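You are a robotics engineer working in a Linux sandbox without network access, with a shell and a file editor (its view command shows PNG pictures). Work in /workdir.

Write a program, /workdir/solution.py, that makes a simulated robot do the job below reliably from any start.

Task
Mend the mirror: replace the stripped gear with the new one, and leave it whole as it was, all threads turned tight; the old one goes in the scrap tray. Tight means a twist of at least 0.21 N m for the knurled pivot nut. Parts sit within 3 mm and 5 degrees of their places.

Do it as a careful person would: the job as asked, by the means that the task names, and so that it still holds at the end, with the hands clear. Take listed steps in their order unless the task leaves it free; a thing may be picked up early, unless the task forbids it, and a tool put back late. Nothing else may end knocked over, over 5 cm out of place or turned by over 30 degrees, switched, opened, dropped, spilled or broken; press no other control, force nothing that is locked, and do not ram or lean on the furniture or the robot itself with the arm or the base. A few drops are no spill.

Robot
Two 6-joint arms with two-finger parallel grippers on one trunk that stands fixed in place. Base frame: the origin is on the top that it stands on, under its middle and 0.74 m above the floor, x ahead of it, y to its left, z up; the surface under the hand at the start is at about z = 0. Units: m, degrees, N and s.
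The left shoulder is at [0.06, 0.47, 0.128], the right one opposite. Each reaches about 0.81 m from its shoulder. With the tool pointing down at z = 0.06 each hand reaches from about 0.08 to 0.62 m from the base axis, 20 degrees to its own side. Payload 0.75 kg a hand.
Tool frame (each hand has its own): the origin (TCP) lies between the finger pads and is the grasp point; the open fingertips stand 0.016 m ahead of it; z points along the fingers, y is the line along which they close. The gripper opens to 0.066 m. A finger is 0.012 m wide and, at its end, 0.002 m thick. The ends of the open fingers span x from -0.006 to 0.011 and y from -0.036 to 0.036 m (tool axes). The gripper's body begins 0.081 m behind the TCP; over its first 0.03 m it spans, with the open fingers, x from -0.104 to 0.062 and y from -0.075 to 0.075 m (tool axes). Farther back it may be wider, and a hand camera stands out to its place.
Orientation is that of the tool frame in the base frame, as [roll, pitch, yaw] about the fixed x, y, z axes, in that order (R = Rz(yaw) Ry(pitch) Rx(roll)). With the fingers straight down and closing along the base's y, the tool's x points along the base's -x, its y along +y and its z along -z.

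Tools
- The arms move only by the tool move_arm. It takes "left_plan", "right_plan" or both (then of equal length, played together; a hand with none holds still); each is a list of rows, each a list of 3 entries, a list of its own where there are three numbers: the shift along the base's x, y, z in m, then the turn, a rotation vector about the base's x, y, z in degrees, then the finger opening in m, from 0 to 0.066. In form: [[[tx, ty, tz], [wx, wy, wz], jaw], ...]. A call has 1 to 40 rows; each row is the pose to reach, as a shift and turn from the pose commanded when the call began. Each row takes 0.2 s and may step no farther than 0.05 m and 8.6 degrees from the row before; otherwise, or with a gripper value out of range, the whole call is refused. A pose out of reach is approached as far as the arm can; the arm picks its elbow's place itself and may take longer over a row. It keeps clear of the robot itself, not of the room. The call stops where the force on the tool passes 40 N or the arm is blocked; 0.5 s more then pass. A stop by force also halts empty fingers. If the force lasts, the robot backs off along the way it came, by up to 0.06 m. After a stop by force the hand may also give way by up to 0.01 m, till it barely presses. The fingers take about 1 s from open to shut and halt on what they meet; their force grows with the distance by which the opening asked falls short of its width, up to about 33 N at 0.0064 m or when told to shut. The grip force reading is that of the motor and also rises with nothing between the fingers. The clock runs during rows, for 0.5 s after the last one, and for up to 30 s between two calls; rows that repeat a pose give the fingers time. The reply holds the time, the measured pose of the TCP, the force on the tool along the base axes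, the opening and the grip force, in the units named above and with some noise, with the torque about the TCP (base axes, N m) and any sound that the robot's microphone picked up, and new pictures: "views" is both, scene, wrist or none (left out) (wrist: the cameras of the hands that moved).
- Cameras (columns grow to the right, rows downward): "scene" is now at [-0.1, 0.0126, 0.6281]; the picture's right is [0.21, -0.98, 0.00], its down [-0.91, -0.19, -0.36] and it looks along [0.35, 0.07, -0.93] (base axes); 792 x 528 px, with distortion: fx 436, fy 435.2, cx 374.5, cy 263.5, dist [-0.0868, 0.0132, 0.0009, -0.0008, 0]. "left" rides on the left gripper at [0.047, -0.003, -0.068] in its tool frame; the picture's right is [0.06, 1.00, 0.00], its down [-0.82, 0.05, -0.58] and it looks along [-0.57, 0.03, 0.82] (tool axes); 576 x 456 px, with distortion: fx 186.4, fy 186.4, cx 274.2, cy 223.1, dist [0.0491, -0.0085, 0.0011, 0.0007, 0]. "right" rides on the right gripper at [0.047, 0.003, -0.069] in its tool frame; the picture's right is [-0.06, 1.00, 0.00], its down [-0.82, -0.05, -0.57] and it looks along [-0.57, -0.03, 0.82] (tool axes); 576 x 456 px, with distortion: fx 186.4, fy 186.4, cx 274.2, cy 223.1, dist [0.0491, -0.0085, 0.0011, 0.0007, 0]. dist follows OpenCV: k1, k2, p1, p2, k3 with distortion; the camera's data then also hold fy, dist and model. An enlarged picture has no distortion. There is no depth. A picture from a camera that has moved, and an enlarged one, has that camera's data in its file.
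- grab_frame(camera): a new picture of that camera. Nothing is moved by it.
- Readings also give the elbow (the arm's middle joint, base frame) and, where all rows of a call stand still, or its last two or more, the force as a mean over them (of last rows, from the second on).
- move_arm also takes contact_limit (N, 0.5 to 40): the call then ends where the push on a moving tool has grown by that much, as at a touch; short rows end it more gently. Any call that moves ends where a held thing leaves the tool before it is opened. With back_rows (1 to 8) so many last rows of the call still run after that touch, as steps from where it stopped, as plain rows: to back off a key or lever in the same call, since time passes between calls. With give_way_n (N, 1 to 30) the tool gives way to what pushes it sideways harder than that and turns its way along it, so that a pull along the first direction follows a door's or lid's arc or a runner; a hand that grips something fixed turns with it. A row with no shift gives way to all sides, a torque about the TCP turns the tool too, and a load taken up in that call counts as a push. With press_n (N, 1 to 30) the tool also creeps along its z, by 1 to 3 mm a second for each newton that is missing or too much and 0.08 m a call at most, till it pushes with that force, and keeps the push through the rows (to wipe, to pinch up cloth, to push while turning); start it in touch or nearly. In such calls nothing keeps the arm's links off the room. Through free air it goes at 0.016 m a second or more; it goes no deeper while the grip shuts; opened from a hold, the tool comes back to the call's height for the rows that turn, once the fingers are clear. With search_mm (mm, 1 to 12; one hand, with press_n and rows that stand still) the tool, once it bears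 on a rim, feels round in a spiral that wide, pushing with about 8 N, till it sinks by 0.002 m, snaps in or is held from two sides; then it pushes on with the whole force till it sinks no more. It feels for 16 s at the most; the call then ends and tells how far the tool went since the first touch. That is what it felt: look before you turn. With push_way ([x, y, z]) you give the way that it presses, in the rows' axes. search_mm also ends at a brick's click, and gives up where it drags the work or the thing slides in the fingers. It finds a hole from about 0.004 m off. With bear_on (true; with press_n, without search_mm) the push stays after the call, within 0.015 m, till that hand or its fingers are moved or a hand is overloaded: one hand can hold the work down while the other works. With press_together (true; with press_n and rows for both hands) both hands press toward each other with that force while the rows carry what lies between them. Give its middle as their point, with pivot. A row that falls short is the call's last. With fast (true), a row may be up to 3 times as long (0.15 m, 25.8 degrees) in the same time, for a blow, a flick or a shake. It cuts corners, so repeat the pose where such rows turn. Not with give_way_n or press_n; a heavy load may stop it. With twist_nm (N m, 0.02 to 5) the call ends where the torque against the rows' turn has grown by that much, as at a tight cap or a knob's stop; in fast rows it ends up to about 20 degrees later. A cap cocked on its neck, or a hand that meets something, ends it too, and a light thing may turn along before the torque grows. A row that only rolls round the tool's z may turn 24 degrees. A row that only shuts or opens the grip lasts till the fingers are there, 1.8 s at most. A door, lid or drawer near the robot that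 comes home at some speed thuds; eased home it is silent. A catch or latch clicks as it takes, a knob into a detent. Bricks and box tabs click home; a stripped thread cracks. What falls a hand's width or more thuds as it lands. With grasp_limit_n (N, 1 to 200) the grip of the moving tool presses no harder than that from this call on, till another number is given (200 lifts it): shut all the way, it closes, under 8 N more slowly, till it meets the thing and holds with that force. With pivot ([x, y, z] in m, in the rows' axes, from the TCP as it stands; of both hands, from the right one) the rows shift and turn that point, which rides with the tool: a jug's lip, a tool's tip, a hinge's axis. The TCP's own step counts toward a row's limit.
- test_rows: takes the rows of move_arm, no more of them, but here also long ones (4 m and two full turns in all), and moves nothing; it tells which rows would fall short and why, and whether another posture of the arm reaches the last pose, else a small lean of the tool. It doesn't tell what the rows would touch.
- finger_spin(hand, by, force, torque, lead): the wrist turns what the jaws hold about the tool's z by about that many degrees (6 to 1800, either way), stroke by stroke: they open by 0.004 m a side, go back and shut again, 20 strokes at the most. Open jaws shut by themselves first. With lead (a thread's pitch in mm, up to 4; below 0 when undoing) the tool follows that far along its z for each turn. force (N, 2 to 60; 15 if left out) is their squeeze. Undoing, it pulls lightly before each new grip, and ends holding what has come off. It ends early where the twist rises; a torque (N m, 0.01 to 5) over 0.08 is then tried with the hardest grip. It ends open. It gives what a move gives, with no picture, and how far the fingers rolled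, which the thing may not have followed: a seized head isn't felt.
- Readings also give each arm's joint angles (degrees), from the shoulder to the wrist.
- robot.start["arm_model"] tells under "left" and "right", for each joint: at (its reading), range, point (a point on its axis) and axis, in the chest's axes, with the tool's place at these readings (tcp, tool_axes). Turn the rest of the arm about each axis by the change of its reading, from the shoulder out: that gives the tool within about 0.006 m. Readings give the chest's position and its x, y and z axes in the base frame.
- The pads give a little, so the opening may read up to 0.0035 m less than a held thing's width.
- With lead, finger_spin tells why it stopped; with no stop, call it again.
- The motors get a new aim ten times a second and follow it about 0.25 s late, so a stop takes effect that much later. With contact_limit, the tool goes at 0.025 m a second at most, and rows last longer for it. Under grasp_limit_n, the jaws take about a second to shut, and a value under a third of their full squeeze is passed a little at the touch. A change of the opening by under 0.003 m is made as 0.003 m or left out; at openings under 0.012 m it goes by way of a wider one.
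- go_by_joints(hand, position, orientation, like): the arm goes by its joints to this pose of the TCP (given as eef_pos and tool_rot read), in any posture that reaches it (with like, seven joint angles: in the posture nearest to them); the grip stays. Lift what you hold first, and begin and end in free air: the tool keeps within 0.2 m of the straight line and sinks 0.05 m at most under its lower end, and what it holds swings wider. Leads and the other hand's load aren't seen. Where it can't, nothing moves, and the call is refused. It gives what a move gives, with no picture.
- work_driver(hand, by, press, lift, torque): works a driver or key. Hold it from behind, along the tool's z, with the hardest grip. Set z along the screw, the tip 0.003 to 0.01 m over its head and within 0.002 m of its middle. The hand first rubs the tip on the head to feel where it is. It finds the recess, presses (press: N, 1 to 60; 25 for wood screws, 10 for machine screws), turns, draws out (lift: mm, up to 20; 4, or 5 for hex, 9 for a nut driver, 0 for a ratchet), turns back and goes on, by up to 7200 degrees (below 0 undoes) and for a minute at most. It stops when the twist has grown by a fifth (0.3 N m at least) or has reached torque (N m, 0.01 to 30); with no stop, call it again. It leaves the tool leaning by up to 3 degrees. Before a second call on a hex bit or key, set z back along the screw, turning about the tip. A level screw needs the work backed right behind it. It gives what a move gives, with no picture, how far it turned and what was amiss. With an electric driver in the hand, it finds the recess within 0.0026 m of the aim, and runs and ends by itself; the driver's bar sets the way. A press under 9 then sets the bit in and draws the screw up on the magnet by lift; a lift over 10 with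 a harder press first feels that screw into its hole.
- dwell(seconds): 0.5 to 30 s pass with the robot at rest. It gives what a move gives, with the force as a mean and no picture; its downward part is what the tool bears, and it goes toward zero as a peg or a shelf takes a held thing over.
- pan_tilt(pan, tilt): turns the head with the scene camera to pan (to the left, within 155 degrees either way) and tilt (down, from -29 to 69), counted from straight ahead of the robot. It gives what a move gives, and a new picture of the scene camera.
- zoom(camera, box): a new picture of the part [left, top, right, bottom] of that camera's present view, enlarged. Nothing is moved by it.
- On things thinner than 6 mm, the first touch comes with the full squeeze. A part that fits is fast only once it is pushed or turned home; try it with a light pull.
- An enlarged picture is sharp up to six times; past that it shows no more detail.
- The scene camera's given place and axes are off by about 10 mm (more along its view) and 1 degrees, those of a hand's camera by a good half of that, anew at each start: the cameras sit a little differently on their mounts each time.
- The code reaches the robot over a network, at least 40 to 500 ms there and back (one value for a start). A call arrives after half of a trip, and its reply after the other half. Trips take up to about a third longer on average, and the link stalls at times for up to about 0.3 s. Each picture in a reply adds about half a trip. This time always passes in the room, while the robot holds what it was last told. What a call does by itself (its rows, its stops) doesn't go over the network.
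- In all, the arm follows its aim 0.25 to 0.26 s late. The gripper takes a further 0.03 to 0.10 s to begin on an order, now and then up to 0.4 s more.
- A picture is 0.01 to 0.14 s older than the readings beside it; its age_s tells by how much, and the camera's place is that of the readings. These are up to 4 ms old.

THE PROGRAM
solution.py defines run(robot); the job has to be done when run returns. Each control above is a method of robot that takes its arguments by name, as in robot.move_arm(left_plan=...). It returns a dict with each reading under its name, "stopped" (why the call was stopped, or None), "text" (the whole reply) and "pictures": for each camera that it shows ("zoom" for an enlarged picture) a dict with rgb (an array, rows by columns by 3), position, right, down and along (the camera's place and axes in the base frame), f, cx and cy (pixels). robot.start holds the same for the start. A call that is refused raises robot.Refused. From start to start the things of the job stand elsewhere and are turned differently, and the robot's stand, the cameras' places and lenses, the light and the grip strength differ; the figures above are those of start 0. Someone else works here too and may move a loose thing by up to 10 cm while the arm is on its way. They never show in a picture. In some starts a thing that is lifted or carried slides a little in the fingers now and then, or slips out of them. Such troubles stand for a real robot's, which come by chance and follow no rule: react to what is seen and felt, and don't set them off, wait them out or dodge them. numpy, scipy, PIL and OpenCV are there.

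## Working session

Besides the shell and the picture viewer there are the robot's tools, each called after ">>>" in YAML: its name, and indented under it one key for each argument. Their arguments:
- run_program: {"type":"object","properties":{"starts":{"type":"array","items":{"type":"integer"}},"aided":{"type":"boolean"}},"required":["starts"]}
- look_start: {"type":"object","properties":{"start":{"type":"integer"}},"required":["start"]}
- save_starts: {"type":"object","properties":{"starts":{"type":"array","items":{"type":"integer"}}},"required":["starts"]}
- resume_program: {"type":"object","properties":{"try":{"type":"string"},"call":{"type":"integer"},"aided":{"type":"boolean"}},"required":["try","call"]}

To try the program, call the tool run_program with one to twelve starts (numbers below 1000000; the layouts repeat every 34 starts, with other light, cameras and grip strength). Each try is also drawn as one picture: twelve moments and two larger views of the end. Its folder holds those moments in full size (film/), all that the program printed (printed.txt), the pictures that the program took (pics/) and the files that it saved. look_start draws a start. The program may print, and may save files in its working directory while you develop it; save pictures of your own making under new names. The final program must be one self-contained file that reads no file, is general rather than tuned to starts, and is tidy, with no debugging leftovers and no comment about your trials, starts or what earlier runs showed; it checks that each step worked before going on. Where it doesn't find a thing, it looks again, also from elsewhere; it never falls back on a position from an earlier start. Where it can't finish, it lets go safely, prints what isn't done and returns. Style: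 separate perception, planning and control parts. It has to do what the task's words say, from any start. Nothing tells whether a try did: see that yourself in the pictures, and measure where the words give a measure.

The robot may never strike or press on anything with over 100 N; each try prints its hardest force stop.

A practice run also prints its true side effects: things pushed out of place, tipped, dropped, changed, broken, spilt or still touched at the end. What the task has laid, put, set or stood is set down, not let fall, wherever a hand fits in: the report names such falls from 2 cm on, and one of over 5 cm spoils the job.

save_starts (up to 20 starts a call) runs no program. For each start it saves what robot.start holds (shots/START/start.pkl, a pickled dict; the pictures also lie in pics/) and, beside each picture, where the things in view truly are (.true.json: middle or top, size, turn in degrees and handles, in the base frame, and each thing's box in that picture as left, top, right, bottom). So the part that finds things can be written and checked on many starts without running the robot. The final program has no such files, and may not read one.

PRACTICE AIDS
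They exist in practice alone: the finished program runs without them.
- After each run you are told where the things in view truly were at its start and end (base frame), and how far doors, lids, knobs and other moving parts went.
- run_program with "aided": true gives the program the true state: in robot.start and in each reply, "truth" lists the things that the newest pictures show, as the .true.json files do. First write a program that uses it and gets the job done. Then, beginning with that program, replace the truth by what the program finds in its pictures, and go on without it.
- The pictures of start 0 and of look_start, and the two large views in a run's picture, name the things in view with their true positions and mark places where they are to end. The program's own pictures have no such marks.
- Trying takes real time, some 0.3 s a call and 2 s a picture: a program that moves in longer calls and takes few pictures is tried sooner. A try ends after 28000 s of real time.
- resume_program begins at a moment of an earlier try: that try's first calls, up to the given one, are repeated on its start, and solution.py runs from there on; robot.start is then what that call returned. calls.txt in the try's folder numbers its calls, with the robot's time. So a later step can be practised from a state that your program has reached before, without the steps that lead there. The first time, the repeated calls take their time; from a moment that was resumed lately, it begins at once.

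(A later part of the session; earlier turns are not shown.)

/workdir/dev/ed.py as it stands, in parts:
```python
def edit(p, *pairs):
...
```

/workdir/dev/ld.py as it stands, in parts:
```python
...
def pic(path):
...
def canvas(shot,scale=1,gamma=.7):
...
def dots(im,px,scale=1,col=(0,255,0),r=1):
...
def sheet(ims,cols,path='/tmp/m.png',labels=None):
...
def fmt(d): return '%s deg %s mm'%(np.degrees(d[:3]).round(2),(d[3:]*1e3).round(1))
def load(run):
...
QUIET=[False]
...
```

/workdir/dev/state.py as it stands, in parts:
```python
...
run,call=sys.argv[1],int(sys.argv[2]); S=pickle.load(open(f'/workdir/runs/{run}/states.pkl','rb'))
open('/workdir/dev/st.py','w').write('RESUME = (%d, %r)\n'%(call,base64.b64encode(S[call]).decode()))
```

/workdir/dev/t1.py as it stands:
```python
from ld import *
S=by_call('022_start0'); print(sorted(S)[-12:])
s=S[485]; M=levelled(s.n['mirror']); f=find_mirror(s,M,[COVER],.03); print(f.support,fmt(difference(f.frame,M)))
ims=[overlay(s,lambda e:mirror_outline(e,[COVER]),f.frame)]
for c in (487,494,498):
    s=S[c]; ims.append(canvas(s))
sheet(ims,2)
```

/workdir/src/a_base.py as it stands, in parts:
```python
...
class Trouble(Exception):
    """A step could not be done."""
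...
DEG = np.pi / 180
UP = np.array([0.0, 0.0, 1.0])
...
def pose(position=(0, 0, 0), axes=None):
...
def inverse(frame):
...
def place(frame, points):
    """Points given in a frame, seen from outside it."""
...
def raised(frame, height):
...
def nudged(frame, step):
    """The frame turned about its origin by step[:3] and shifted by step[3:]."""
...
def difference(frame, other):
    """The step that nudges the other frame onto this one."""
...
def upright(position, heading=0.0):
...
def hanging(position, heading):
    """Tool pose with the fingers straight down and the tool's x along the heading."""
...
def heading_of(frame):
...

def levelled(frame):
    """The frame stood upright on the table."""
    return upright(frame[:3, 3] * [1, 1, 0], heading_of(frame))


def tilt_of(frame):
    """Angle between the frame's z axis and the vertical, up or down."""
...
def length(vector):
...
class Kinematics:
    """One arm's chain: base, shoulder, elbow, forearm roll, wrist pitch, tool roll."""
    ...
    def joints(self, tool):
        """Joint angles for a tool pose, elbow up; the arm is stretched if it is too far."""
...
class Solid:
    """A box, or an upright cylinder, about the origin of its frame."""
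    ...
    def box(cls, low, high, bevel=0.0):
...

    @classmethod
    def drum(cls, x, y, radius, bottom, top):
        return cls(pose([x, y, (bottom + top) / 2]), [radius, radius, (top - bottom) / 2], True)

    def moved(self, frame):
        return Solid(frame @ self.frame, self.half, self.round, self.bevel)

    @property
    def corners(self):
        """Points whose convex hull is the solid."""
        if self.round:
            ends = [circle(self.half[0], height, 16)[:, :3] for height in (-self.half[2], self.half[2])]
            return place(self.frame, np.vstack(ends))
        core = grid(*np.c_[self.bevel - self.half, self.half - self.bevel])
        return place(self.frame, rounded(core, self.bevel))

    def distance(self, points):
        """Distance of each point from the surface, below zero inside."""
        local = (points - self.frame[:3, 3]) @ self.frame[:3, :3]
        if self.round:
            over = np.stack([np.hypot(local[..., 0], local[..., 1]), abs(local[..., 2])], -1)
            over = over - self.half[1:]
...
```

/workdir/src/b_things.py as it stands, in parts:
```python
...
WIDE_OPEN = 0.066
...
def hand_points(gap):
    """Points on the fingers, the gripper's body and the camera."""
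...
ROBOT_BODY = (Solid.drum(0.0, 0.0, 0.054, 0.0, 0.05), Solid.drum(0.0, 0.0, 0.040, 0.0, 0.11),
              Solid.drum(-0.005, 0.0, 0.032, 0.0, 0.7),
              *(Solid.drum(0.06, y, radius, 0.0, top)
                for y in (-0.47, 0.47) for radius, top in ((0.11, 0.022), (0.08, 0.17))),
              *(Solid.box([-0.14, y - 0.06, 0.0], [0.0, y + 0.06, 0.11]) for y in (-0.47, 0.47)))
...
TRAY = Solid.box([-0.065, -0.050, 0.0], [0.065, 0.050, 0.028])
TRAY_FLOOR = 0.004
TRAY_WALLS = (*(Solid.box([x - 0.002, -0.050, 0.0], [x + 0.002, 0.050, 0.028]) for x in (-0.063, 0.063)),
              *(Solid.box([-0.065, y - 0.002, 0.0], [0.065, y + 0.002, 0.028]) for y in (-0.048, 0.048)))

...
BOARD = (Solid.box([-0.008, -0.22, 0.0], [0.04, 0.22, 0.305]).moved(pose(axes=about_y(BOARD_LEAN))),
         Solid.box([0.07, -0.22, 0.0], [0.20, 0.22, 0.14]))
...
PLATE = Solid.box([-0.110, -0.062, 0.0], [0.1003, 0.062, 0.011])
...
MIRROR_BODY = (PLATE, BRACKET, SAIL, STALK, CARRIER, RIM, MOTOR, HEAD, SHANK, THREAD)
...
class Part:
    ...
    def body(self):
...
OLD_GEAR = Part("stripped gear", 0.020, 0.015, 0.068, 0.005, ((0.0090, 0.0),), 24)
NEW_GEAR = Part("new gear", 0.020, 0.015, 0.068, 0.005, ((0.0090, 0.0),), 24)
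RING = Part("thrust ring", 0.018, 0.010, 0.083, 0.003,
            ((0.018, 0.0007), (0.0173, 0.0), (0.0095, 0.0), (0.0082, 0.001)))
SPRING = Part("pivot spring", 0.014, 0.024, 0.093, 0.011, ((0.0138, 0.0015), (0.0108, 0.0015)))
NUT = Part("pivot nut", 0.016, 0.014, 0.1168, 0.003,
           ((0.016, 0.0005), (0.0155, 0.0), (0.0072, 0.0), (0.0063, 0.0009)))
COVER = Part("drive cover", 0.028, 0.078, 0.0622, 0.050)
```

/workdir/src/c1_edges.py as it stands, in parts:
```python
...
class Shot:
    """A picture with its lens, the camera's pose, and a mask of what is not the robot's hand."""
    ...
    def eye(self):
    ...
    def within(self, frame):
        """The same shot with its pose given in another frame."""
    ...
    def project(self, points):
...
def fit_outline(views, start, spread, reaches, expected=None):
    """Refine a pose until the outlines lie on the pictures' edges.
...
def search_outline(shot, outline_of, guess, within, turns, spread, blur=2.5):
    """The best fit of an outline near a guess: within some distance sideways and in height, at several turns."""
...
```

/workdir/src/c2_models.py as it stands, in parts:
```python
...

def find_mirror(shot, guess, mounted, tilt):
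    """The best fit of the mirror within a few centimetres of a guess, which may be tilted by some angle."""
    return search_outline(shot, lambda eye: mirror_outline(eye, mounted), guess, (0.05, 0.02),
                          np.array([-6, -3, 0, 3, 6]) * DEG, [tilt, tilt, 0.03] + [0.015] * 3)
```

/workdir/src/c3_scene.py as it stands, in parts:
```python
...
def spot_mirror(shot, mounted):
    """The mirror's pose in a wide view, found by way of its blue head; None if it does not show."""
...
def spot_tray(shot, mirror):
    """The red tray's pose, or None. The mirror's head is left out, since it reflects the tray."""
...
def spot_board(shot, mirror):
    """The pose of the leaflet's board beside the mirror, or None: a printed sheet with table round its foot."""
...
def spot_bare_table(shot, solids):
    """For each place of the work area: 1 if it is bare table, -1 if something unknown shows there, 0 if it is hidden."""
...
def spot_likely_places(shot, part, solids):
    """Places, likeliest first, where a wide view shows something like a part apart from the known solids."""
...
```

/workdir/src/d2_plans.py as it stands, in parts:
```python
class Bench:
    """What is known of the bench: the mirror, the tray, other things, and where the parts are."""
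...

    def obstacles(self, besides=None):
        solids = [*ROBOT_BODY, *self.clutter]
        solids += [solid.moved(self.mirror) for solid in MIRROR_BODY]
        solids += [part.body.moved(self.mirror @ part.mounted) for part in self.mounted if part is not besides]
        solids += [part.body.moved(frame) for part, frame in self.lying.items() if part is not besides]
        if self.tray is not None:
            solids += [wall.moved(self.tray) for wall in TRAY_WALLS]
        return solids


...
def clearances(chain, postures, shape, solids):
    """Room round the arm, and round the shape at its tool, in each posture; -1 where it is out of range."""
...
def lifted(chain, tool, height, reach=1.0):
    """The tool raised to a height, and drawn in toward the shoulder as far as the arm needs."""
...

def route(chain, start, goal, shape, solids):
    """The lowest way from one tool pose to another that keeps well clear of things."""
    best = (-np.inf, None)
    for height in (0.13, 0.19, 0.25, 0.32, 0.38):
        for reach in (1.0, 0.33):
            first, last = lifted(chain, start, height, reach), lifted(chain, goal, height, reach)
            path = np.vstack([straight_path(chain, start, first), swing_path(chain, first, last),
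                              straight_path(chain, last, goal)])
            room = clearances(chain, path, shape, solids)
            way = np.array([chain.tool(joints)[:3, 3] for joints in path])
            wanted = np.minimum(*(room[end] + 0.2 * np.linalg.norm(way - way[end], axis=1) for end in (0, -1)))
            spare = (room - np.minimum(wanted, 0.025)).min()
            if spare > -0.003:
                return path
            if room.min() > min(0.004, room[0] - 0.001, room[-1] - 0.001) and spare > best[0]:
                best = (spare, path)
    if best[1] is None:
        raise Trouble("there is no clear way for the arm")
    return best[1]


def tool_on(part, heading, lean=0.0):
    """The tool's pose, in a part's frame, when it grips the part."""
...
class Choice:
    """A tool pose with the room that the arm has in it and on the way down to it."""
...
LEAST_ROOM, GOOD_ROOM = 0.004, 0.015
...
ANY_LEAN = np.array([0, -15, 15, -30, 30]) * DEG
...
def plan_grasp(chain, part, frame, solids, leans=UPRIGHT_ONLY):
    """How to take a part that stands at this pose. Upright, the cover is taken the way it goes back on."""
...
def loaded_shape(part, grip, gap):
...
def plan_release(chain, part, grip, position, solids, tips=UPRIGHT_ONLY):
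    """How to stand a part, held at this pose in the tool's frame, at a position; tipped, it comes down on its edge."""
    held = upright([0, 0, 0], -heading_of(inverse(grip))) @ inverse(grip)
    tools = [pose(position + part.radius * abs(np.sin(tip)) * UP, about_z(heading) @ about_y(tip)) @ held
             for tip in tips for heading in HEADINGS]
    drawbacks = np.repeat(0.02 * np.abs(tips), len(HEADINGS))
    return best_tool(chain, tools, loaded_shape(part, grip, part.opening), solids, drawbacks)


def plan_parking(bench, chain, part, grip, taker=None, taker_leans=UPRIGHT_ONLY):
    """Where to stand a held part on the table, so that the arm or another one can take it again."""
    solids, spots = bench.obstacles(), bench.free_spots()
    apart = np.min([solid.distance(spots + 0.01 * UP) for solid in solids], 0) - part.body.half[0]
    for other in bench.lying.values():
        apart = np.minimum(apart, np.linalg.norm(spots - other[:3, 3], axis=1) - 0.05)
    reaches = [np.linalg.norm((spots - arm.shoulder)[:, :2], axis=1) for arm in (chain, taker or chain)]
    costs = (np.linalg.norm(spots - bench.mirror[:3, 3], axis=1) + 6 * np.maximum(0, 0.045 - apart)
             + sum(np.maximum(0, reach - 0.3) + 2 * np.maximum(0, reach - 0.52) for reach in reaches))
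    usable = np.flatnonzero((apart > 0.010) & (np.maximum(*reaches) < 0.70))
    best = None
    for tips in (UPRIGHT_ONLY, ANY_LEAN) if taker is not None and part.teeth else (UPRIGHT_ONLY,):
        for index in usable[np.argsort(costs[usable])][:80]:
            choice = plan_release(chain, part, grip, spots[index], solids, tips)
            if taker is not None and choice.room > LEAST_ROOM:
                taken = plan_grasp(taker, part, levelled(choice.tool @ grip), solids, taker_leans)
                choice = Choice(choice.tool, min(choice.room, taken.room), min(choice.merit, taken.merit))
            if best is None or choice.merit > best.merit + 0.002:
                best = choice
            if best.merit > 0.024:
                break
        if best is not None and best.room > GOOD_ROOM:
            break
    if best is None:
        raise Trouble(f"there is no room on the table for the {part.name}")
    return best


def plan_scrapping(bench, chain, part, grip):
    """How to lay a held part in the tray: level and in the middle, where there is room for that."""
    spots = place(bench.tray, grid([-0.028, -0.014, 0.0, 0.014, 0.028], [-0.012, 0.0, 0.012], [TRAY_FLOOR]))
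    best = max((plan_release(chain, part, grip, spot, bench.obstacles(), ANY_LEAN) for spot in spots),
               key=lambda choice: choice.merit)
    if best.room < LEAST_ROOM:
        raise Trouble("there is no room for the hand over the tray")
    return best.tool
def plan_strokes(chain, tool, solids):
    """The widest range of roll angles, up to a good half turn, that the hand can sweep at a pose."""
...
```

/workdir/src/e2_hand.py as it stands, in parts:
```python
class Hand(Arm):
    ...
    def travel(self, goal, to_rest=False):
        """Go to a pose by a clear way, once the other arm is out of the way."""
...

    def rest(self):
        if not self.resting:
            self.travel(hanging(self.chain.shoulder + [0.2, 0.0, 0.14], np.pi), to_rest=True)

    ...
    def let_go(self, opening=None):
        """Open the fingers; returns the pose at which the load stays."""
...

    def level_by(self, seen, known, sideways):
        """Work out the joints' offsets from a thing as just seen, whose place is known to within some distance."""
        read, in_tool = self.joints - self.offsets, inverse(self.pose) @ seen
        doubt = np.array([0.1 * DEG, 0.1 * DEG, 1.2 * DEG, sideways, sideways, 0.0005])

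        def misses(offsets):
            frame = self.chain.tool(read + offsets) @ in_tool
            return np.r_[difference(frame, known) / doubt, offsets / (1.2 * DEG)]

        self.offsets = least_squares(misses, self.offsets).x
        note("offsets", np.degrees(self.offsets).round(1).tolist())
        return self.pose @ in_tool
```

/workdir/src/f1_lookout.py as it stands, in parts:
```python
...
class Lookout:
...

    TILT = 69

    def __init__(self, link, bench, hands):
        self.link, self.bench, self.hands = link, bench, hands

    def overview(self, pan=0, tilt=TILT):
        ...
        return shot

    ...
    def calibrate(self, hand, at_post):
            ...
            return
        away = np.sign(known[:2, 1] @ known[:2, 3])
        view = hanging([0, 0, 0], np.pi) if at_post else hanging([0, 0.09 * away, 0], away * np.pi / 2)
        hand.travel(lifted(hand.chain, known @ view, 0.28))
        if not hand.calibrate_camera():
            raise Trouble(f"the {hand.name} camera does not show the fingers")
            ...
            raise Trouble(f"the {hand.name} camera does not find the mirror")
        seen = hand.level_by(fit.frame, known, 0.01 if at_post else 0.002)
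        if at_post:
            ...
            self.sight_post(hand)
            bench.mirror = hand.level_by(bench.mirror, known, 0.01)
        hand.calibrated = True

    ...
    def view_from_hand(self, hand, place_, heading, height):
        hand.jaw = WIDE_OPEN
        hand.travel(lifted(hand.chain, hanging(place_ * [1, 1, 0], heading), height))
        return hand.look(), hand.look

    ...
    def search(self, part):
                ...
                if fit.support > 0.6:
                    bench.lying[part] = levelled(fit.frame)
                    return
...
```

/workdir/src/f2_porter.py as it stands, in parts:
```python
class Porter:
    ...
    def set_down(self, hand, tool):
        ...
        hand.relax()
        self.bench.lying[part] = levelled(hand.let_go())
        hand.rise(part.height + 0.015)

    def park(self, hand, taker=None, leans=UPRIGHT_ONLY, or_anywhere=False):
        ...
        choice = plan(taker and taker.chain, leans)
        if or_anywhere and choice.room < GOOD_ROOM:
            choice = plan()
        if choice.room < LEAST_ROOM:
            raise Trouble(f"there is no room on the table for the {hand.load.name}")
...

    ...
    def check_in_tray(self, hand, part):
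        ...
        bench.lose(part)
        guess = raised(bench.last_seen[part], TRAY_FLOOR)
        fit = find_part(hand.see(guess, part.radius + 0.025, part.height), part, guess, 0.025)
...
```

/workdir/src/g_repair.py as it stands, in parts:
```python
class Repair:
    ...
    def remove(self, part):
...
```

View /tmp/m.png

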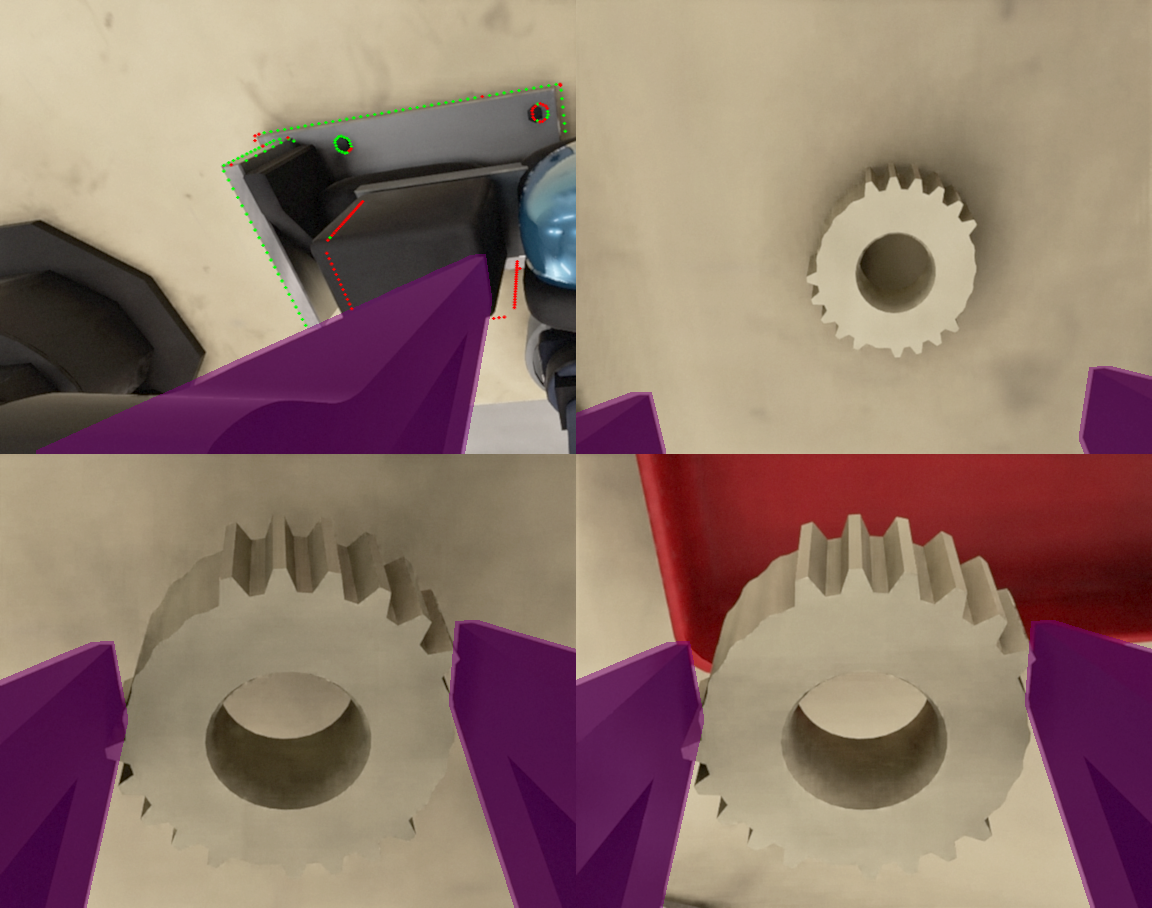

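```bash
cd /workdir; cat > /tmp/e.py <<'EOF'
import sys; sys.path.insert(0,'/workdir/dev')
from ed import edit
edit('src/c2_models.py',
 (("def find_mirror(",None), '''def find_mirror(shot, guess, mounted, tilt):
    """The best fit of the mirror within a few centimetres of a guess, which may be tilted by some angle."""
    outline_of, spread = partial(mirror_outline, mounted=mounted), [tilt, tilt, 0.03] + [0.015] * 3
    fit = search_outline(shot, outline_of, guess, (0.05, 0.02), np.array([-6, -3, 0, 3, 6]) * DEG, spread)
    for _ in range(3 if tilt > DEG else 0):
        starts = [nudged(fit.frame, 1.5 * tilt * sign * axis) for axis in np.eye(6)[:2] for sign in (-1, 1)]
        others = [fit_outline([(shot, outline_of)], start, spread, (14, 10, 7, 5, 3, 2, 2)) for start in starts]
        fit = max([fit, *others], key=lambda other: other.support)
    return fit
'''))
edit('src/b_things.py',
 ('''    @property
    def mounted(self):''','''    @property
    def parting(self):
        """How far the fingers open to let go of it."""
        return min(WIDE_OPEN, 2 * self.radius + 0.009)

    @property
    def mounted(self):'''))
edit('src/a_base.py',
 ('''def levelled(frame):
    """The frame stood upright on the table."""
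    return upright(frame[:3, 3] * [1, 1, 0], heading_of(frame))
''','''def levelled(frame, height=0.0):
    """The frame stood upright at a height over the table."""
    return upright([frame[0, 3], frame[1, 3], height], heading_of(frame))
'''))
edit('src/d2_plans.py',
 ('''    def obstacles(self, besides=None):
        solids = [*ROBOT_BODY, *self.clutter]
        solids += [solid.moved(self.mirror) for solid in MIRROR_BODY]
        solids += [part.body.moved(self.mirror @ part.mounted) for part in self.mounted if part is not besides]
        solids += [part.body.moved(frame) for part, frame in self.lying.items() if part is not besides]
''','''    def standing(self, frame):
        """The pose at which a part that is let go at this one comes to stand."""
        floors = [PLATE.moved(self.mirror)]
        if COVER in self.mounted:
            floors.append(COVER.body.moved(self.mirror @ COVER.mounted))
        if self.tray is not None:
            floors.append(TRAY_BOTTOM.moved(self.tray))
        under = [floor for floor in floors if np.all(abs(place(inverse(floor.frame), frame[:3, 3])) < floor.half + UP)]
        return levelled(frame, max((floor.frame[2, 3] + floor.half[2] for floor in under), default=0.0))

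    def obstacles(self, besides=None):
        solids = [*ROBOT_BODY, *self.clutter]
        solids += [solid.moved(self.mirror) for solid in MIRROR_BODY]
        solids += [part.body.moved(self.mirror @ part.mounted) for part in self.mounted if part is not besides]
        solids += [part.body.moved(frame) for part, frame in self.lying.items() if part is not besides]
'''),
 ('''def route(chain, start, goal, shape, solids):''','''def plan_view(chain, position, heading, shape, solids):
    """A pose with the fingers down, at or over a position, that the arm reaches with room to spare."""
    for rise in np.arange(0.0, 0.13, 0.02):
        tool = lifted(chain, hanging(position, heading), position[2] + rise)
        if clearances(chain, [chain.joints(tool)], shape, solids)[0] > 0.02:
            return tool
    raise Trouble("there is no room for the hand to look from")


def route(chain, start, goal, shape, solids):'''),
 ("room.min() > min(0.004, room[0] - 0.001, room[-1] - 0.001) and","room.min() > min(0.004, room[0] - 0.001, max(0.001, room[-1]) - 0.001) and"),
 ('''            if spare > -0.003:
                return path''','''            if spare > -0.003 and room[-1] > 0:
                return path'''),
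 ("loaded_shape(part, grip, part.opening), solids, drawbacks)","loaded_shape(part, grip, part.parting), solids, drawbacks)"),
 ('''    if best is None:
        raise Trouble(f"there is no room on the table for the {part.name}")
    return best
''','''    if best is None:
        raise Trouble(f"there is no room on the table for the {part.name}")
    return best


def plan_handover_on_cover(bench, chain, part, grip, taker):
    """How to stand a held part on the mounted cover, for another arm to take it from there."""
    top, solids = bench.mirror @ raised(COVER.mounted, COVER.height), bench.obstacles(COVER)
    choice = plan_release(chain, part, grip, top[:3, 3], solids)
    taken = plan_grasp(taker, part, top, solids, ANY_LEAN)
    return Choice(choice.tool, min(choice.room, taken.room), min(choice.merit, taken.merit))
'''))
edit('src/b_things.py',("TRAY_FLOOR = 0.004\n","TRAY_FLOOR = 0.004\nTRAY_BOTTOM = Solid.box([-0.065, -0.050, 0.0], [0.065, 0.050, TRAY_FLOOR])\n"))
edit('src/f1_lookout.py',
 ('''        away = np.sign(known[:2, 1] @ known[:2, 3])
        view = hanging([0, 0, 0], np.pi) if at_post else hanging([0, 0.09 * away, 0], away * np.pi / 2)
        hand.travel(lifted(hand.chain, known @ view, 0.28))
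''','''        aside = 0.0 if at_post else 0.12 * np.sign(known[:2, 1] @ known[:2, 3])
        position = lifted(hand.chain, known @ hanging([0, aside, 0], 0.0), 0.28)[:3, 3]
        outward = -known[:3, 0] if at_post else position - known[:3, 3]
        hand.go_to_view(position, np.arctan2(outward[1], outward[0]))
'''),
 ("hand.level_by(fit.frame, known, 0.01 if at_post else 0.002)","hand.level_by(fit.frame, known, self.FROM_OVERVIEW if at_post else self.FROM_OTHER_HAND)"),
 ("hand.level_by(bench.mirror, known, 0.01)","hand.level_by(bench.mirror, known, self.FROM_OVERVIEW)"),
 ("    TILT = 69\n",'''    TILT = 69
    # How far, in turn and shift, a hand's view of the mirror may differ from what was known of it.
    FROM_OVERVIEW = np.array([0.1 * DEG, 0.1 * DEG, 1.2 * DEG, 0.01, 0.01, 0.0005])
    FROM_OTHER_HAND = np.array([0.4 * DEG, 0.4 * DEG, 0.8 * DEG, 0.002, 0.002, 0.002])
'''),
 ('''        hand.jaw = WIDE_OPEN
        hand.travel(lifted(hand.chain, hanging(place_ * [1, 1, 0], heading), height))
''','''        hand.go_to_view(np.r_[place_[:2], height], heading)
'''),
 ("bench.lying[part] = levelled(fit.frame)","bench.lying[part] = bench.standing(fit.frame)"))
edit('src/e2_hand.py',
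 ('''    def level_by(self, seen, known, sideways):
        """Work out the joints' offsets from a thing as just seen, whose place is known to within some distance."""''',
  '''    def level_by(self, seen, known, doubt):
        """Work out the joints' offsets from a thing as just seen, whose pose is known but for some doubt."""'''),
 ("        doubt = np.array([0.1 * DEG, 0.1 * DEG, 1.2 * DEG, sideways, sideways, 0.0005])\n",""),
 ('''    def rest(self):''','''    def go_to_view(self, position, heading):
        self.jaw = WIDE_OPEN
        self.travel(plan_view(self.chain, position, heading, self.shape, self.bench.obstacles()))

    def rest(self):'''))
edit('src/f2_porter.py',
 ("self.bench.lying[part] = levelled(hand.let_go())","self.bench.lying[part] = self.bench.standing(hand.let_go(part.parting))"),
 ('''        if or_anywhere and choice.room < GOOD_ROOM:
            choice = plan()
''','''        if choice.room < GOOD_ROOM and or_anywhere:
            choice = plan()
        elif choice.room < GOOD_ROOM and hand.load is OLD_GEAR and taker and COVER in self.bench.mounted:
            on_cover = plan_handover_on_cover(self.bench, hand.chain, hand.load, hand.grip, taker.chain)
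            choice = max(choice, on_cover, key=lambda option: option.room)
'''),
 ("guess = raised(bench.last_seen[part], TRAY_FLOOR)","guess = bench.last_seen[part]"))
EOF
python3 /tmp/e.py; cd dev; python3 t1.py; cat > t_plan.py <<'EOF'
from ld import *
QUIET[0]=True
for s in map(int,sys.argv[1:]):
    T={}
    for c in('scene','left','right'):
        for t in json.load(open(f'../shots/{s}/pics/000_{c}.true.json'))['things']: T[t['name']]=t
    S=Shot(pic(f'../shots/{s}/pics/000_scene')); b=Bench(); b.mirror=spot_mirror(S,[COVER]); B=spot_board(S,b.mirror); b.clutter=[] if B is None else [x.moved(B) for x in BOARD]
    b.tray=spot_tray(S,b.mirror); c=T['drive cover']; b.lying[NEW_GEAR]=b.mirror@pose([.016,0,0])@inverse(upright(np.r_[c['centre'][:2],0],c['yaw']*DEG))@upright(np.r_[T['new gear']['centre'][:2],0]); b.table=spot_bare_table(S,b.obstacles())
    K=sorted([Kinematics(1),Kinematics(-1)],key=lambda k:place(inverse(b.mirror),k.shoulder)[0]); t0=time.time(); out=[]
    try:
        post=b.mirror@hanging([0,0,.18],np.pi)
        for part in(COVER,NUT,SPRING,RING,OLD_GEAR):
            if part is NUT: out.append(str(np.degrees(plan_strokes(K[0],b.mirror@NUT.mounted@tool_on(NUT,np.pi),b.obstacles(NUT))).round()))
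            b.mounted.remove(part); grip=inverse(tool_on(part,np.pi)); ch=plan_parking(b,K[0],part,grip,*((K[1],ANY_LEAN) if part is OLD_GEAR else()))
            if part is OLD_GEAR:
                out.append('hand-over %.0fmm %.0f'%(ch.room*1e3,np.degrees(tilt_of(ch.tool))))
                if ch.room<GOOD_ROOM: ch=plan_parking(b,K[0],part,grip)
            tool=ch.tool
            route(K[0],b.mirror@raised(part.mounted,.146-part.seat)@tool_on(part,np.pi),raised(tool,.04),loaded_shape(part,grip,2*part.radius),b.obstacles())
            b.lying[part]=levelled(tool@grip)
        for part in(NEW_GEAR,RING,SPRING,NUT,COVER):
            g=plan_grasp(K[0],part,b.lying[part],b.obstacles(part)); out.append('%.0f'%(g.room*1e3))
            if g.room<.004: out.append(str([round(1e3*plan_grasp(k,part,b.lying[part],b.obstacles(part),ANY_LEAN).room) for k in K]))
            del b.lying[part]; b.mounted.append(part)
        known=b.mirror; aside=.12*np.sign(known[:2,1]@known[:2,3]); p=lifted(K[1],known@hanging([0,aside,0],0),.28)[:3,3]; o=p-known[:3,3]; v=plan_view(K[1],p,np.arctan2(o[1],o[0]),hand_points(.066),b.obstacles()); out.append('view %s'%place(inverse(known),v[:3,3]).round(2))
        g=plan_grasp(K[1],OLD_GEAR,b.lying[OLD_GEAR],b.obstacles(OLD_GEAR),ANY_LEAN)
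        if g.room<LEAST_ROOM:
            del b.lying[OLD_GEAR]; ch=plan_handover_on_cover(b,K[0],OLD_GEAR,grip,K[1]); out.append('cover %.0fmm'%(ch.room*1e3)); b.lying[OLD_GEAR]=b.standing(ch.tool@grip)
            g=plan_grasp(K[1],OLD_GEAR,b.lying[OLD_GEAR],b.obstacles(OLD_GEAR),ANY_LEAN)
        grip=inverse(g.tool)@b.lying.pop(OLD_GEAR); out.append('take %.0fmm %.0f'%(g.room*1e3,np.degrees(tilt_of(g.tool))))
        tool=plan_scrapping(b,K[1],OLD_GEAR,grip); out.append('tray %.0fmm %.0f/%.0f'%(1e3*clearances(K[1],[K[1].joints(tool)],loaded_shape(OLD_GEAR,grip,.049),b.obstacles())[0],np.degrees(tilt_of(tool)),np.degrees(tilt_of(tool@grip))))
        route(K[1],raised(g.tool,.025),lifted(K[1],tool,.12),loaded_shape(OLD_GEAR,grip,.04),b.obstacles())
    except Trouble as e: out.append(str(e))
    print(s,'post',b.mirror[:2,3].round(2),*out,'%.0fs'%(time.time()-t0),flush=True)
EOF
(python3 t_plan.py 0 1 2 3 4 5 6 7 8 9 > /tmp/p1 2>&1 &  python3 t_plan.py 10 11 12 13 14 15 16 17 18 19 > /tmp/p2 2>&1; wait); cat /tmp/p1 /tmp/p2
```

```text
[472, 479, 482, 484, 485, 487, 489, 494, 497, 498, 510, 511]
0.8092485549132948 [-3.   -1.32  4.72] deg [  2.1 -27.   -8.1] mm
0 post [0.13 0.11] [-100.  120.] hand-over 28mm 0 17 22 23 21 30 view [0.12 0.08 0.28] take 28mm 0 tray 11mm 0/0 3s
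1 post [0.15 0.1 ] [-90. 130.] hand-over 30mm 0 30 22 29 20 30 view [0.12 0.08 0.28] take 30mm 0 tray 6mm 15/15 5s
2 post [0.13 0.01] [-160.   50.] hand-over 10mm 0 24 22 23 22 30 view [0.04 0.11 0.28] cover 9mm take 6mm 0 tray 17mm 0/0 12s
3 post [0.14 0.09] [-100.  120.] hand-over 27mm 0 22 30 30 25 30 view [0.11 0.08 0.28] take 27mm 0 tray 10mm 0/0 3s
4 post [0.13 0.11] [-100.  120.] hand-over 30mm 0 17 20 29 20 30 view [0.12 0.08 0.28] take 30mm 0 tray 23mm 0/0 4s
5 post [ 0.18 -0.14] [-130.   90.] hand-over 30mm 0 6 30 30 22 30 view [ 0.16 -0.06  0.28] take 30mm 0 tray 5mm 15/15 3s
6 post [ 0.16 -0.12] [-130.   90.] hand-over 24mm 0 -21 [-4, -1000] 20 30 24 30 view [ 0.14 -0.07  0.28] take 24mm 0 tray 5mm 15/15 3s
7 post [0.14 0.11] [-100.  120.] hand-over 20mm 0 29 20 28 20 30 view [0.12 0.08 0.28] take 8mm 15 tray 23mm 0/15 5s
8 post [0.14 0.1 ] [-100.  120.] hand-over 9mm 0 22 19 30 20 30 view [0.12 0.08 0.28] cover 9mm take 5mm 15 tray 13mm 0/15 13s
9 post [0.14 0.1 ] [-100.  120.] hand-over 8mm 30 18 27 30 20 30 view [0.12 0.08 0.28] cover 9mm take 5mm 15 tray 13mm 0/15 9s
10 post [ 0.12 -0.04] [-40.  70.] hand-over 25mm 0 22 22 30 20 30 view [ 0.06 -0.1   0.28] take 30mm 15 tray 21mm 15/0 3s
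11 post [ 0.22 -0.16] [-140.   80.] hand-over 30mm 15 29 22 30 25 30 view [ 0.19 -0.04  0.28] take 30mm 30 tray 22mm 0/30 12s
12 post [0.12 0.21] [-100.  120.] hand-over 20mm 0 -2 [5, -26] 23 28 24 30 view [0.22 0.06 0.28] take 30mm 15 tray 21mm 15/0 3s
13 post [0.12 0.1 ] [-100.  120.] hand-over 22mm 0 12 29 26 24 30 view [0.11 0.09 0.28] take 22mm 0 tray 8mm 0/0 3s
14 post [ 0.16 -0.11] [-130.   90.] hand-over 30mm 0 -6 [30, 30] 22 27 20 30 view [ 0.13 -0.07  0.28] take 30mm 0 tray 10mm 0/0 4s
15 post [0.16 0.01] [-100.  120.] hand-over 16mm 0 30 23 30 20 30 view [0.04 0.1  0.28] take 13mm 0 tray 11mm 30/30 6s
16 post [ 0.22 -0.14] [-140.   80.] hand-over 30mm 15 30 22 30 20 30 view [ 0.18 -0.04  0.28] take 30mm 30 tray 23mm 15/15 10s
17 post [ 0.17 -0.11] [-130.   90.] hand-over 24mm 0 30 23 28 20 30 view [ 0.13 -0.07  0.28] take 30mm 15 tray 19mm 15/0 4s
18 post [0.14 0.1 ] [-100.  120.] hand-over 5mm 0 9 22 30 20 30 view [0.12 0.08 0.28] cover 9mm take 5mm 15 tray 11mm 0/15 10s
19 post [ 0.17 -0.26] [-140.   80.] hand-over 30mm 15 21 30 30 30 30 view [ 0.27 -0.03  0.28] take 30mm 15 tray 21mm 15/0 12s
```

```bash
cd /workdir/dev; cat > t2.py <<'EOF'
from ld import *
ims=[]
for s in range(20):
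    T={}
    for c in('scene','left','right'):
        for t in json.load(open(f'../shots/{s}/pics/000_{c}.true.json'))['things']: T[t['name']]=t
    g=np.array(T['new gear']['centre']); sh=np.array([.06,.47*np.sign(T['drive cover']['yaw'])*-1])
    print(s,g,'from shoulder %.3f'%length(g[:2]-sh),T['drive cover']['centre'])
    if s in (5,6,12,18):
        S=Shot(pic(f'../shots/{s}/pics/000_scene')); im=canvas(S)
        for b in ROBOT_BODY: dots(im,S.project(b.corners))
        p=S.project(g).astype(int); x0=int(np.clip(p[0]-150,0,492)); y0=int(np.clip(p[1]-120,0,288))
        ims.append(cv2.resize(im[y0:y0+240,x0:x0+300],None,fx=2,fy=2))
sheet(ims,2)
EOF
python3 t2.py
```

```text
0 [0.078 0.246 0.008] from shoulder 0.225 [0.135, 0.085, 0.101]
1 [0.274 0.071 0.008] from shoulder 0.453 [0.135, 0.085, 0.101]
2 [0.051 0.201 0.008] from shoulder 0.269 [0.135, -0.015, 0.101]
3 [0.193 0.251 0.008] from shoulder 0.256 [0.135, 0.085, 0.101]
4 [0.036 0.257 0.008] from shoulder 0.214 [0.135, 0.085, 0.101]
5 [ 0.135 -0.347  0.008] from shoulder 0.144 [0.165, -0.135, 0.101]
6 [ 0.092 -0.332  0.008] from shoulder 0.142 [0.165, -0.085, 0.101]
7 [0.022 0.25  0.008] from shoulder 0.223 [0.135, 0.085, 0.101]
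8 [0.046 0.266 0.008] from shoulder 0.204 [0.135, 0.085, 0.101]
9 [0.202 0.24  0.008] from shoulder 0.270 [0.135, 0.085, 0.101]
10 [ 0.05  -0.22   0.008] from shoulder 0.250 [0.115, -0.035, 0.101]
11 [ 0.331 -0.145  0.008] from shoulder 0.423 [0.215, -0.135, 0.101]
12 [0.046 0.147 0.008] from shoulder 0.323 [0.135, 0.185, 0.101]
13 [0.072 0.251 0.008] from shoulder 0.219 [0.135, 0.085, 0.101]
14 [0.273 0.048 0.008] from shoulder 0.560 [0.165, -0.085, 0.101]
15 [0.201 0.241 0.008] from shoulder 0.269 [0.135, -0.015, 0.101]
16 [ 0.252 -0.404  0.008] from shoulder 0.203 [0.215, -0.135, 0.101]
17 [ 0.288 -0.309  0.008] from shoulder 0.279 [0.165, -0.085, 0.101]
18 [0.18  0.366 0.008] from shoulder 0.159 [0.135, 0.085, 0.101]
19 [ 0.257 -0.347  0.008] from shoulder 0.232 [0.165, -0.235, 0.101]
```

View /tmp/m.png

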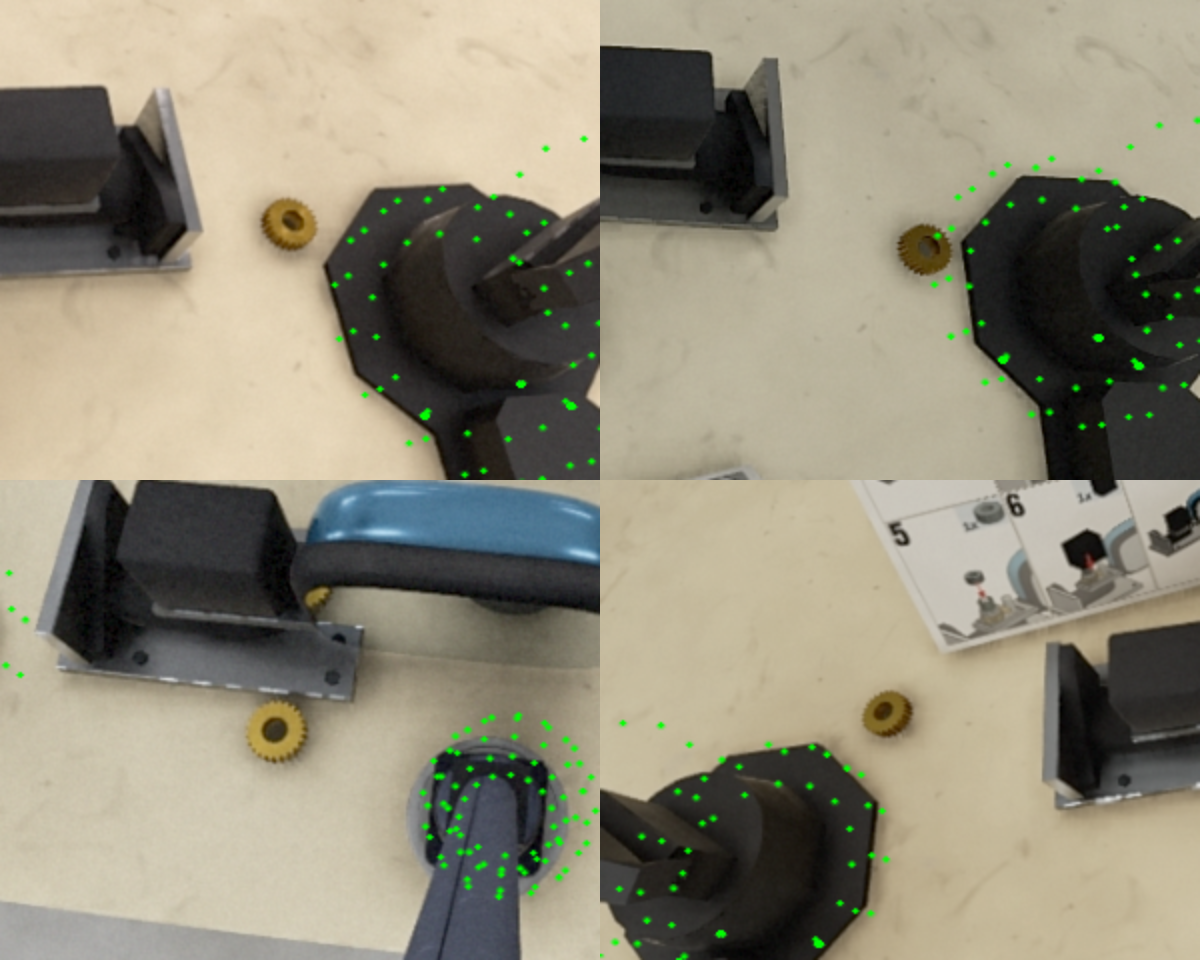

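```bash
cd /workdir/dev; cat > t3.py <<'EOF'
from ld import *
QUIET[0]=True
R=[]
for s in range(20):
    T={}
    for c in('scene','left','right'):
        for t in json.load(open(f'../shots/{s}/pics/000_{c}.true.json'))['things']: T[t['name']]=t
    S=Shot(pic(f'../shots/{s}/pics/000_scene')); M=spot_mirror(S,[COVER]); f=fit_outline([(S,partial(mirror_outline,mounted=[COVER]))],find_mirror(S,M,[COVER],.012).frame,[.012,.012,.03,.02,.02,.02],(3,2,2)).frame
    c=T['drive cover']; true=upright(np.r_[c['centre'][:2],0],c['yaw']*DEG)@pose([-.016,0,0]); row=[]
    for C in (np.eye(4), pose((true-f)[:3,3]*[1,1,0]), pose((true-f)[:3,3]), upright(true[:3,3],heading_of(f))@inverse(f)):
        S2=S.within(inverse(C)); Mm=levelled(C@f); t=spot_tray(S2,Mm); e=[np.nan,np.nan]
        if t is not None: e[0]=1e3*length(t[:2,3]-T['scrap top']['centre'][:2] if 'centre' in T['scrap top'] else t[:2,3]-np.array(T['scrap top']['top'][:2]))
        g=spot_likely_places(S2,NEW_GEAR,[x.moved(Mm) for x in MIRROR_BODY])
        if g: e[1]=1e3*length(g[0][:2,3]-T['new gear']['centre'][:2])
        row+=e
    R.append(row); print(s,fmt(difference(f,true)),np.round(row))
print(np.nanmedian(R,0),np.nanmean(R,0))
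EOF
python3 t3.py
```

```text
Traceback (most recent call last):
  File "/workdir/dev/t3.py", line 12, in <module>
    if t is not None: e[0]=1e3*length(t[:2,3]-T['scrap top']['centre'][:2] if 'centre' in T['scrap top'] else t[:2,3]-np.array(T['scrap top']['top'][:2]))
                                                                                          ~^^^^^^^^^^^^^
KeyError: 'scrap top'
```

```bash
cd /workdir/dev; python3 - <<'EOF'
import json
for s in (0,1,5):
    for t in json.load(open(f'../shots/{s}/pics/000_scene.true.json'))['things']: print(s,t)
EOF
```

```text
0 {'name': 'new gear', 'centre': [0.078, 0.246, 0.008], 'size': [0.04, 0.04, 0.015], 'yaw': -74.0, 'tilt': 0, 'foot_top_z': [0.0, 0.015], 'box': [228, 257, 257, 286]}
0 {'name': 'drive cover', 'centre': [0.135, 0.085, 0.101], 'size': [0.086, 0.056, 0.077], 'yaw': -90.0, 'tilt': 0, 'foot_top_z': [0.062, 0.14], 'box': [313, 193, 391, 265]}
0 {'name': 'scrap', 'top': [0.227, -0.158, 0.004], 'size': [0.124, 0.094], 'yaw': -59.0}
0 {'name': 'paint tin', 'centre': [0.645, 0.62, 0.03], 'size': [0.08, 0.08, 0.06], 'yaw': -84.0, 'tilt': 0, 'foot_top_z': [0.0, 0.06], 'box': [130, -31, 183, 6]}
0 {'name': 'parts box', 'centre': [0.635, -0.43, 0.035], 'size': [0.16, 0.11, 0.07], 'yaw': -85.0, 'tilt': 0, 'foot_top_z': [0.0, 0.07], 'box': [630, 19, 746, 103]}
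1 {'name': 'new gear', 'centre': [0.274, 0.071, 0.008], 'size': [0.04, 0.04, 0.015], 'yaw': -25.0, 'tilt': 0, 'foot_top_z': [0.0, 0.015], 'box': [295, 170, 320, 196]}
1 {'name': 'drive cover', 'centre': [0.135, 0.085, 0.101], 'size': [0.086, 0.056, 0.077], 'yaw': -90.0, 'tilt': 0, 'foot_top_z': [0.062, 0.14], 'box': [248, 204, 324, 268]}
1 {'name': 'scrap', 'top': [0.121, -0.213, 0.004], 'size': [0.124, 0.094], 'yaw': -113.0}
1 {'name': 'leaflet', 'centre': [0.509, 0.172, 0.133], 'size': [0.42, 0.193, 0.265], 'yaw': -74.0, 'tilt': 0, 'foot_top_z': [0.0, 0.265], 'box': [77, -36, 376, 156]}
1 {'name': 'parts box', 'centre': [0.635, -0.43, 0.035], 'size': [0.16, 0.11, 0.07], 'yaw': -85.0, 'tilt': 0, 'foot_top_z': [0.0, 0.07], 'box': [506, -31, 613, 48]}
1 {'name': 'scrap tray', 'centre': [0.121, -0.213, 0.014], 'size': [0.13, 0.1, 0.028], 'yaw': -113.0, 'tilt': 0, 'foot_top_z': [0.0, 0.028], 'box': [446, 221, 545, 302]}
5 {'name': 'new gear', 'centre': [0.135, -0.347, 0.008], 'size': [0.04, 0.04, 0.015], 'yaw': 78.0, 'tilt': 0, 'foot_top_z': [0.0, 0.015], 'box': [570, 318, 599, 345]}
5 {'name': 'drive cover', 'centre': [0.165, -0.135, 0.101], 'size': [0.086, 0.056, 0.077], 'yaw': 90.0, 'tilt': 0, 'foot_top_z': [0.062, 0.14], 'box': [425, 262, 501, 322]}
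5 {'name': 'scrap', 'top': [0.111, 0.131, 0.004], 'size': [0.124, 0.094], 'yaw': 118.0}
```

```bash
cd /workdir/dev; sed -i "s/if t is not None: e\[0\].*/if t is not None and 'scrap' in T: e[0]=1e3*length(t[:2,3]-T['scrap']['top'][:2])/" t3.py; python3 t3.py
```

```text
0 [-0.09 -0.4   0.33] deg [-0.2  5.4 13.2] mm [12. 13. 15.  8.  5.  1.  4.  2.]
1 [-0.2  -0.15 -0.93] deg [17.   3.4  0.1] mm [17. 19.  1.  3.  1.  3.  1.  3.]
2 [0.64 0.45 0.26] deg [-9.3 12.9 -9.1] mm [26. 16. 10.  2.  5.  2.  2.  1.]
3 [-0.62  0.41 -0.08] deg [  1.4  -8.3 -11.8] mm [11. 10.  7.  4.  6.  2.  5.  3.]
4 [-0.28  1.26  0.27] deg [ -9.2   9.6 -19.2] mm [16. 13.  3.  6.  6.  3.  5.  2.]
5 [0.63 0.34 0.94] deg [12.8  8.5 -1.6] mm [15. 17.  6.  3.  6.  4.  5.  5.]
6 [-0.64 -0.43 -0.17] deg [ -3.5 -17.   -5.1] mm [18. 20.  3.  3.  2.  5.  3.  4.]
7 [-0.66  0.67  0.34] deg [  1.2   6.1 -21.2] mm [11.  4.  5.  9.  4.  2.  4.  2.]
8 [-0.5   0.17  0.15] deg [  3.4  -0.8 -15. ] mm [1. 6. 2. 6. 8. 2. 6. 2.]
9 [ 0.83 -1.33 -0.36] deg [  8.6   7.  -17.3] mm [  8. 335.  10. 326.  12.   7.  14.   6.]
10 [ 0.41  0.25 -0.89] deg [  2.4   7.6 -10.2] mm [ 3. 10.  6.  5.  6.  2.  5.  2.]
11 [ 0.35  0.2  -0.29] deg [ 0.4 -3.6  5.7] mm [ 4. 16.  7. 15.  2. 10.  1. 11.]
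12 [ 0.13 -0.36 -0.02] deg [-11.2  11.8  11.4] mm [ 7. 20. 10.  4.  5.  2.  5.  2.]
13 [-0.45  0.55 -1.2 ] deg [-10.2  -3.5  12.2] mm [20.  6.  9. 11.  5.  5.  2.  5.]
14 [-0.33  0.44 -0.02] deg [-6.5 -7.1 -4. ] mm [11. nan  2. nan  3. nan  2. nan]
15 [-0.78  0.74  0.36] deg [ 23.9   7.6 -35.5] mm [21. 27.  5. 15. 14. 31. 12. 33.]
16 [ 0.81  0.35 -0.34] deg [ 4.4  8.1 -7.3] mm [10. 13.  2.  8.  5.  3.  3.  3.]
17 [ 0.61  0.12 -0.42] deg [ 7.4 -4.8 16.4] mm [15. 25. 12. 16.  6.  4.  4.  5.]
18 [-0.6   0.   -0.09] deg [ 5.9 -0.9  3.2] mm [12. 10.  7.  6.  5.  3.  4.  6.]
19 [-0.05 -0.81 -0.56] deg [ 7.7  5.3 11.6] mm [18. 38. 12. 35. 11. nan 10. nan]
[11.8239 16.1849  6.4908  5.9929  5.2524  3.1279  4.3027  2.8552] [12.7458 32.4743  6.7208 25.5142  5.8354  5.0696  4.876   5.3857]
```

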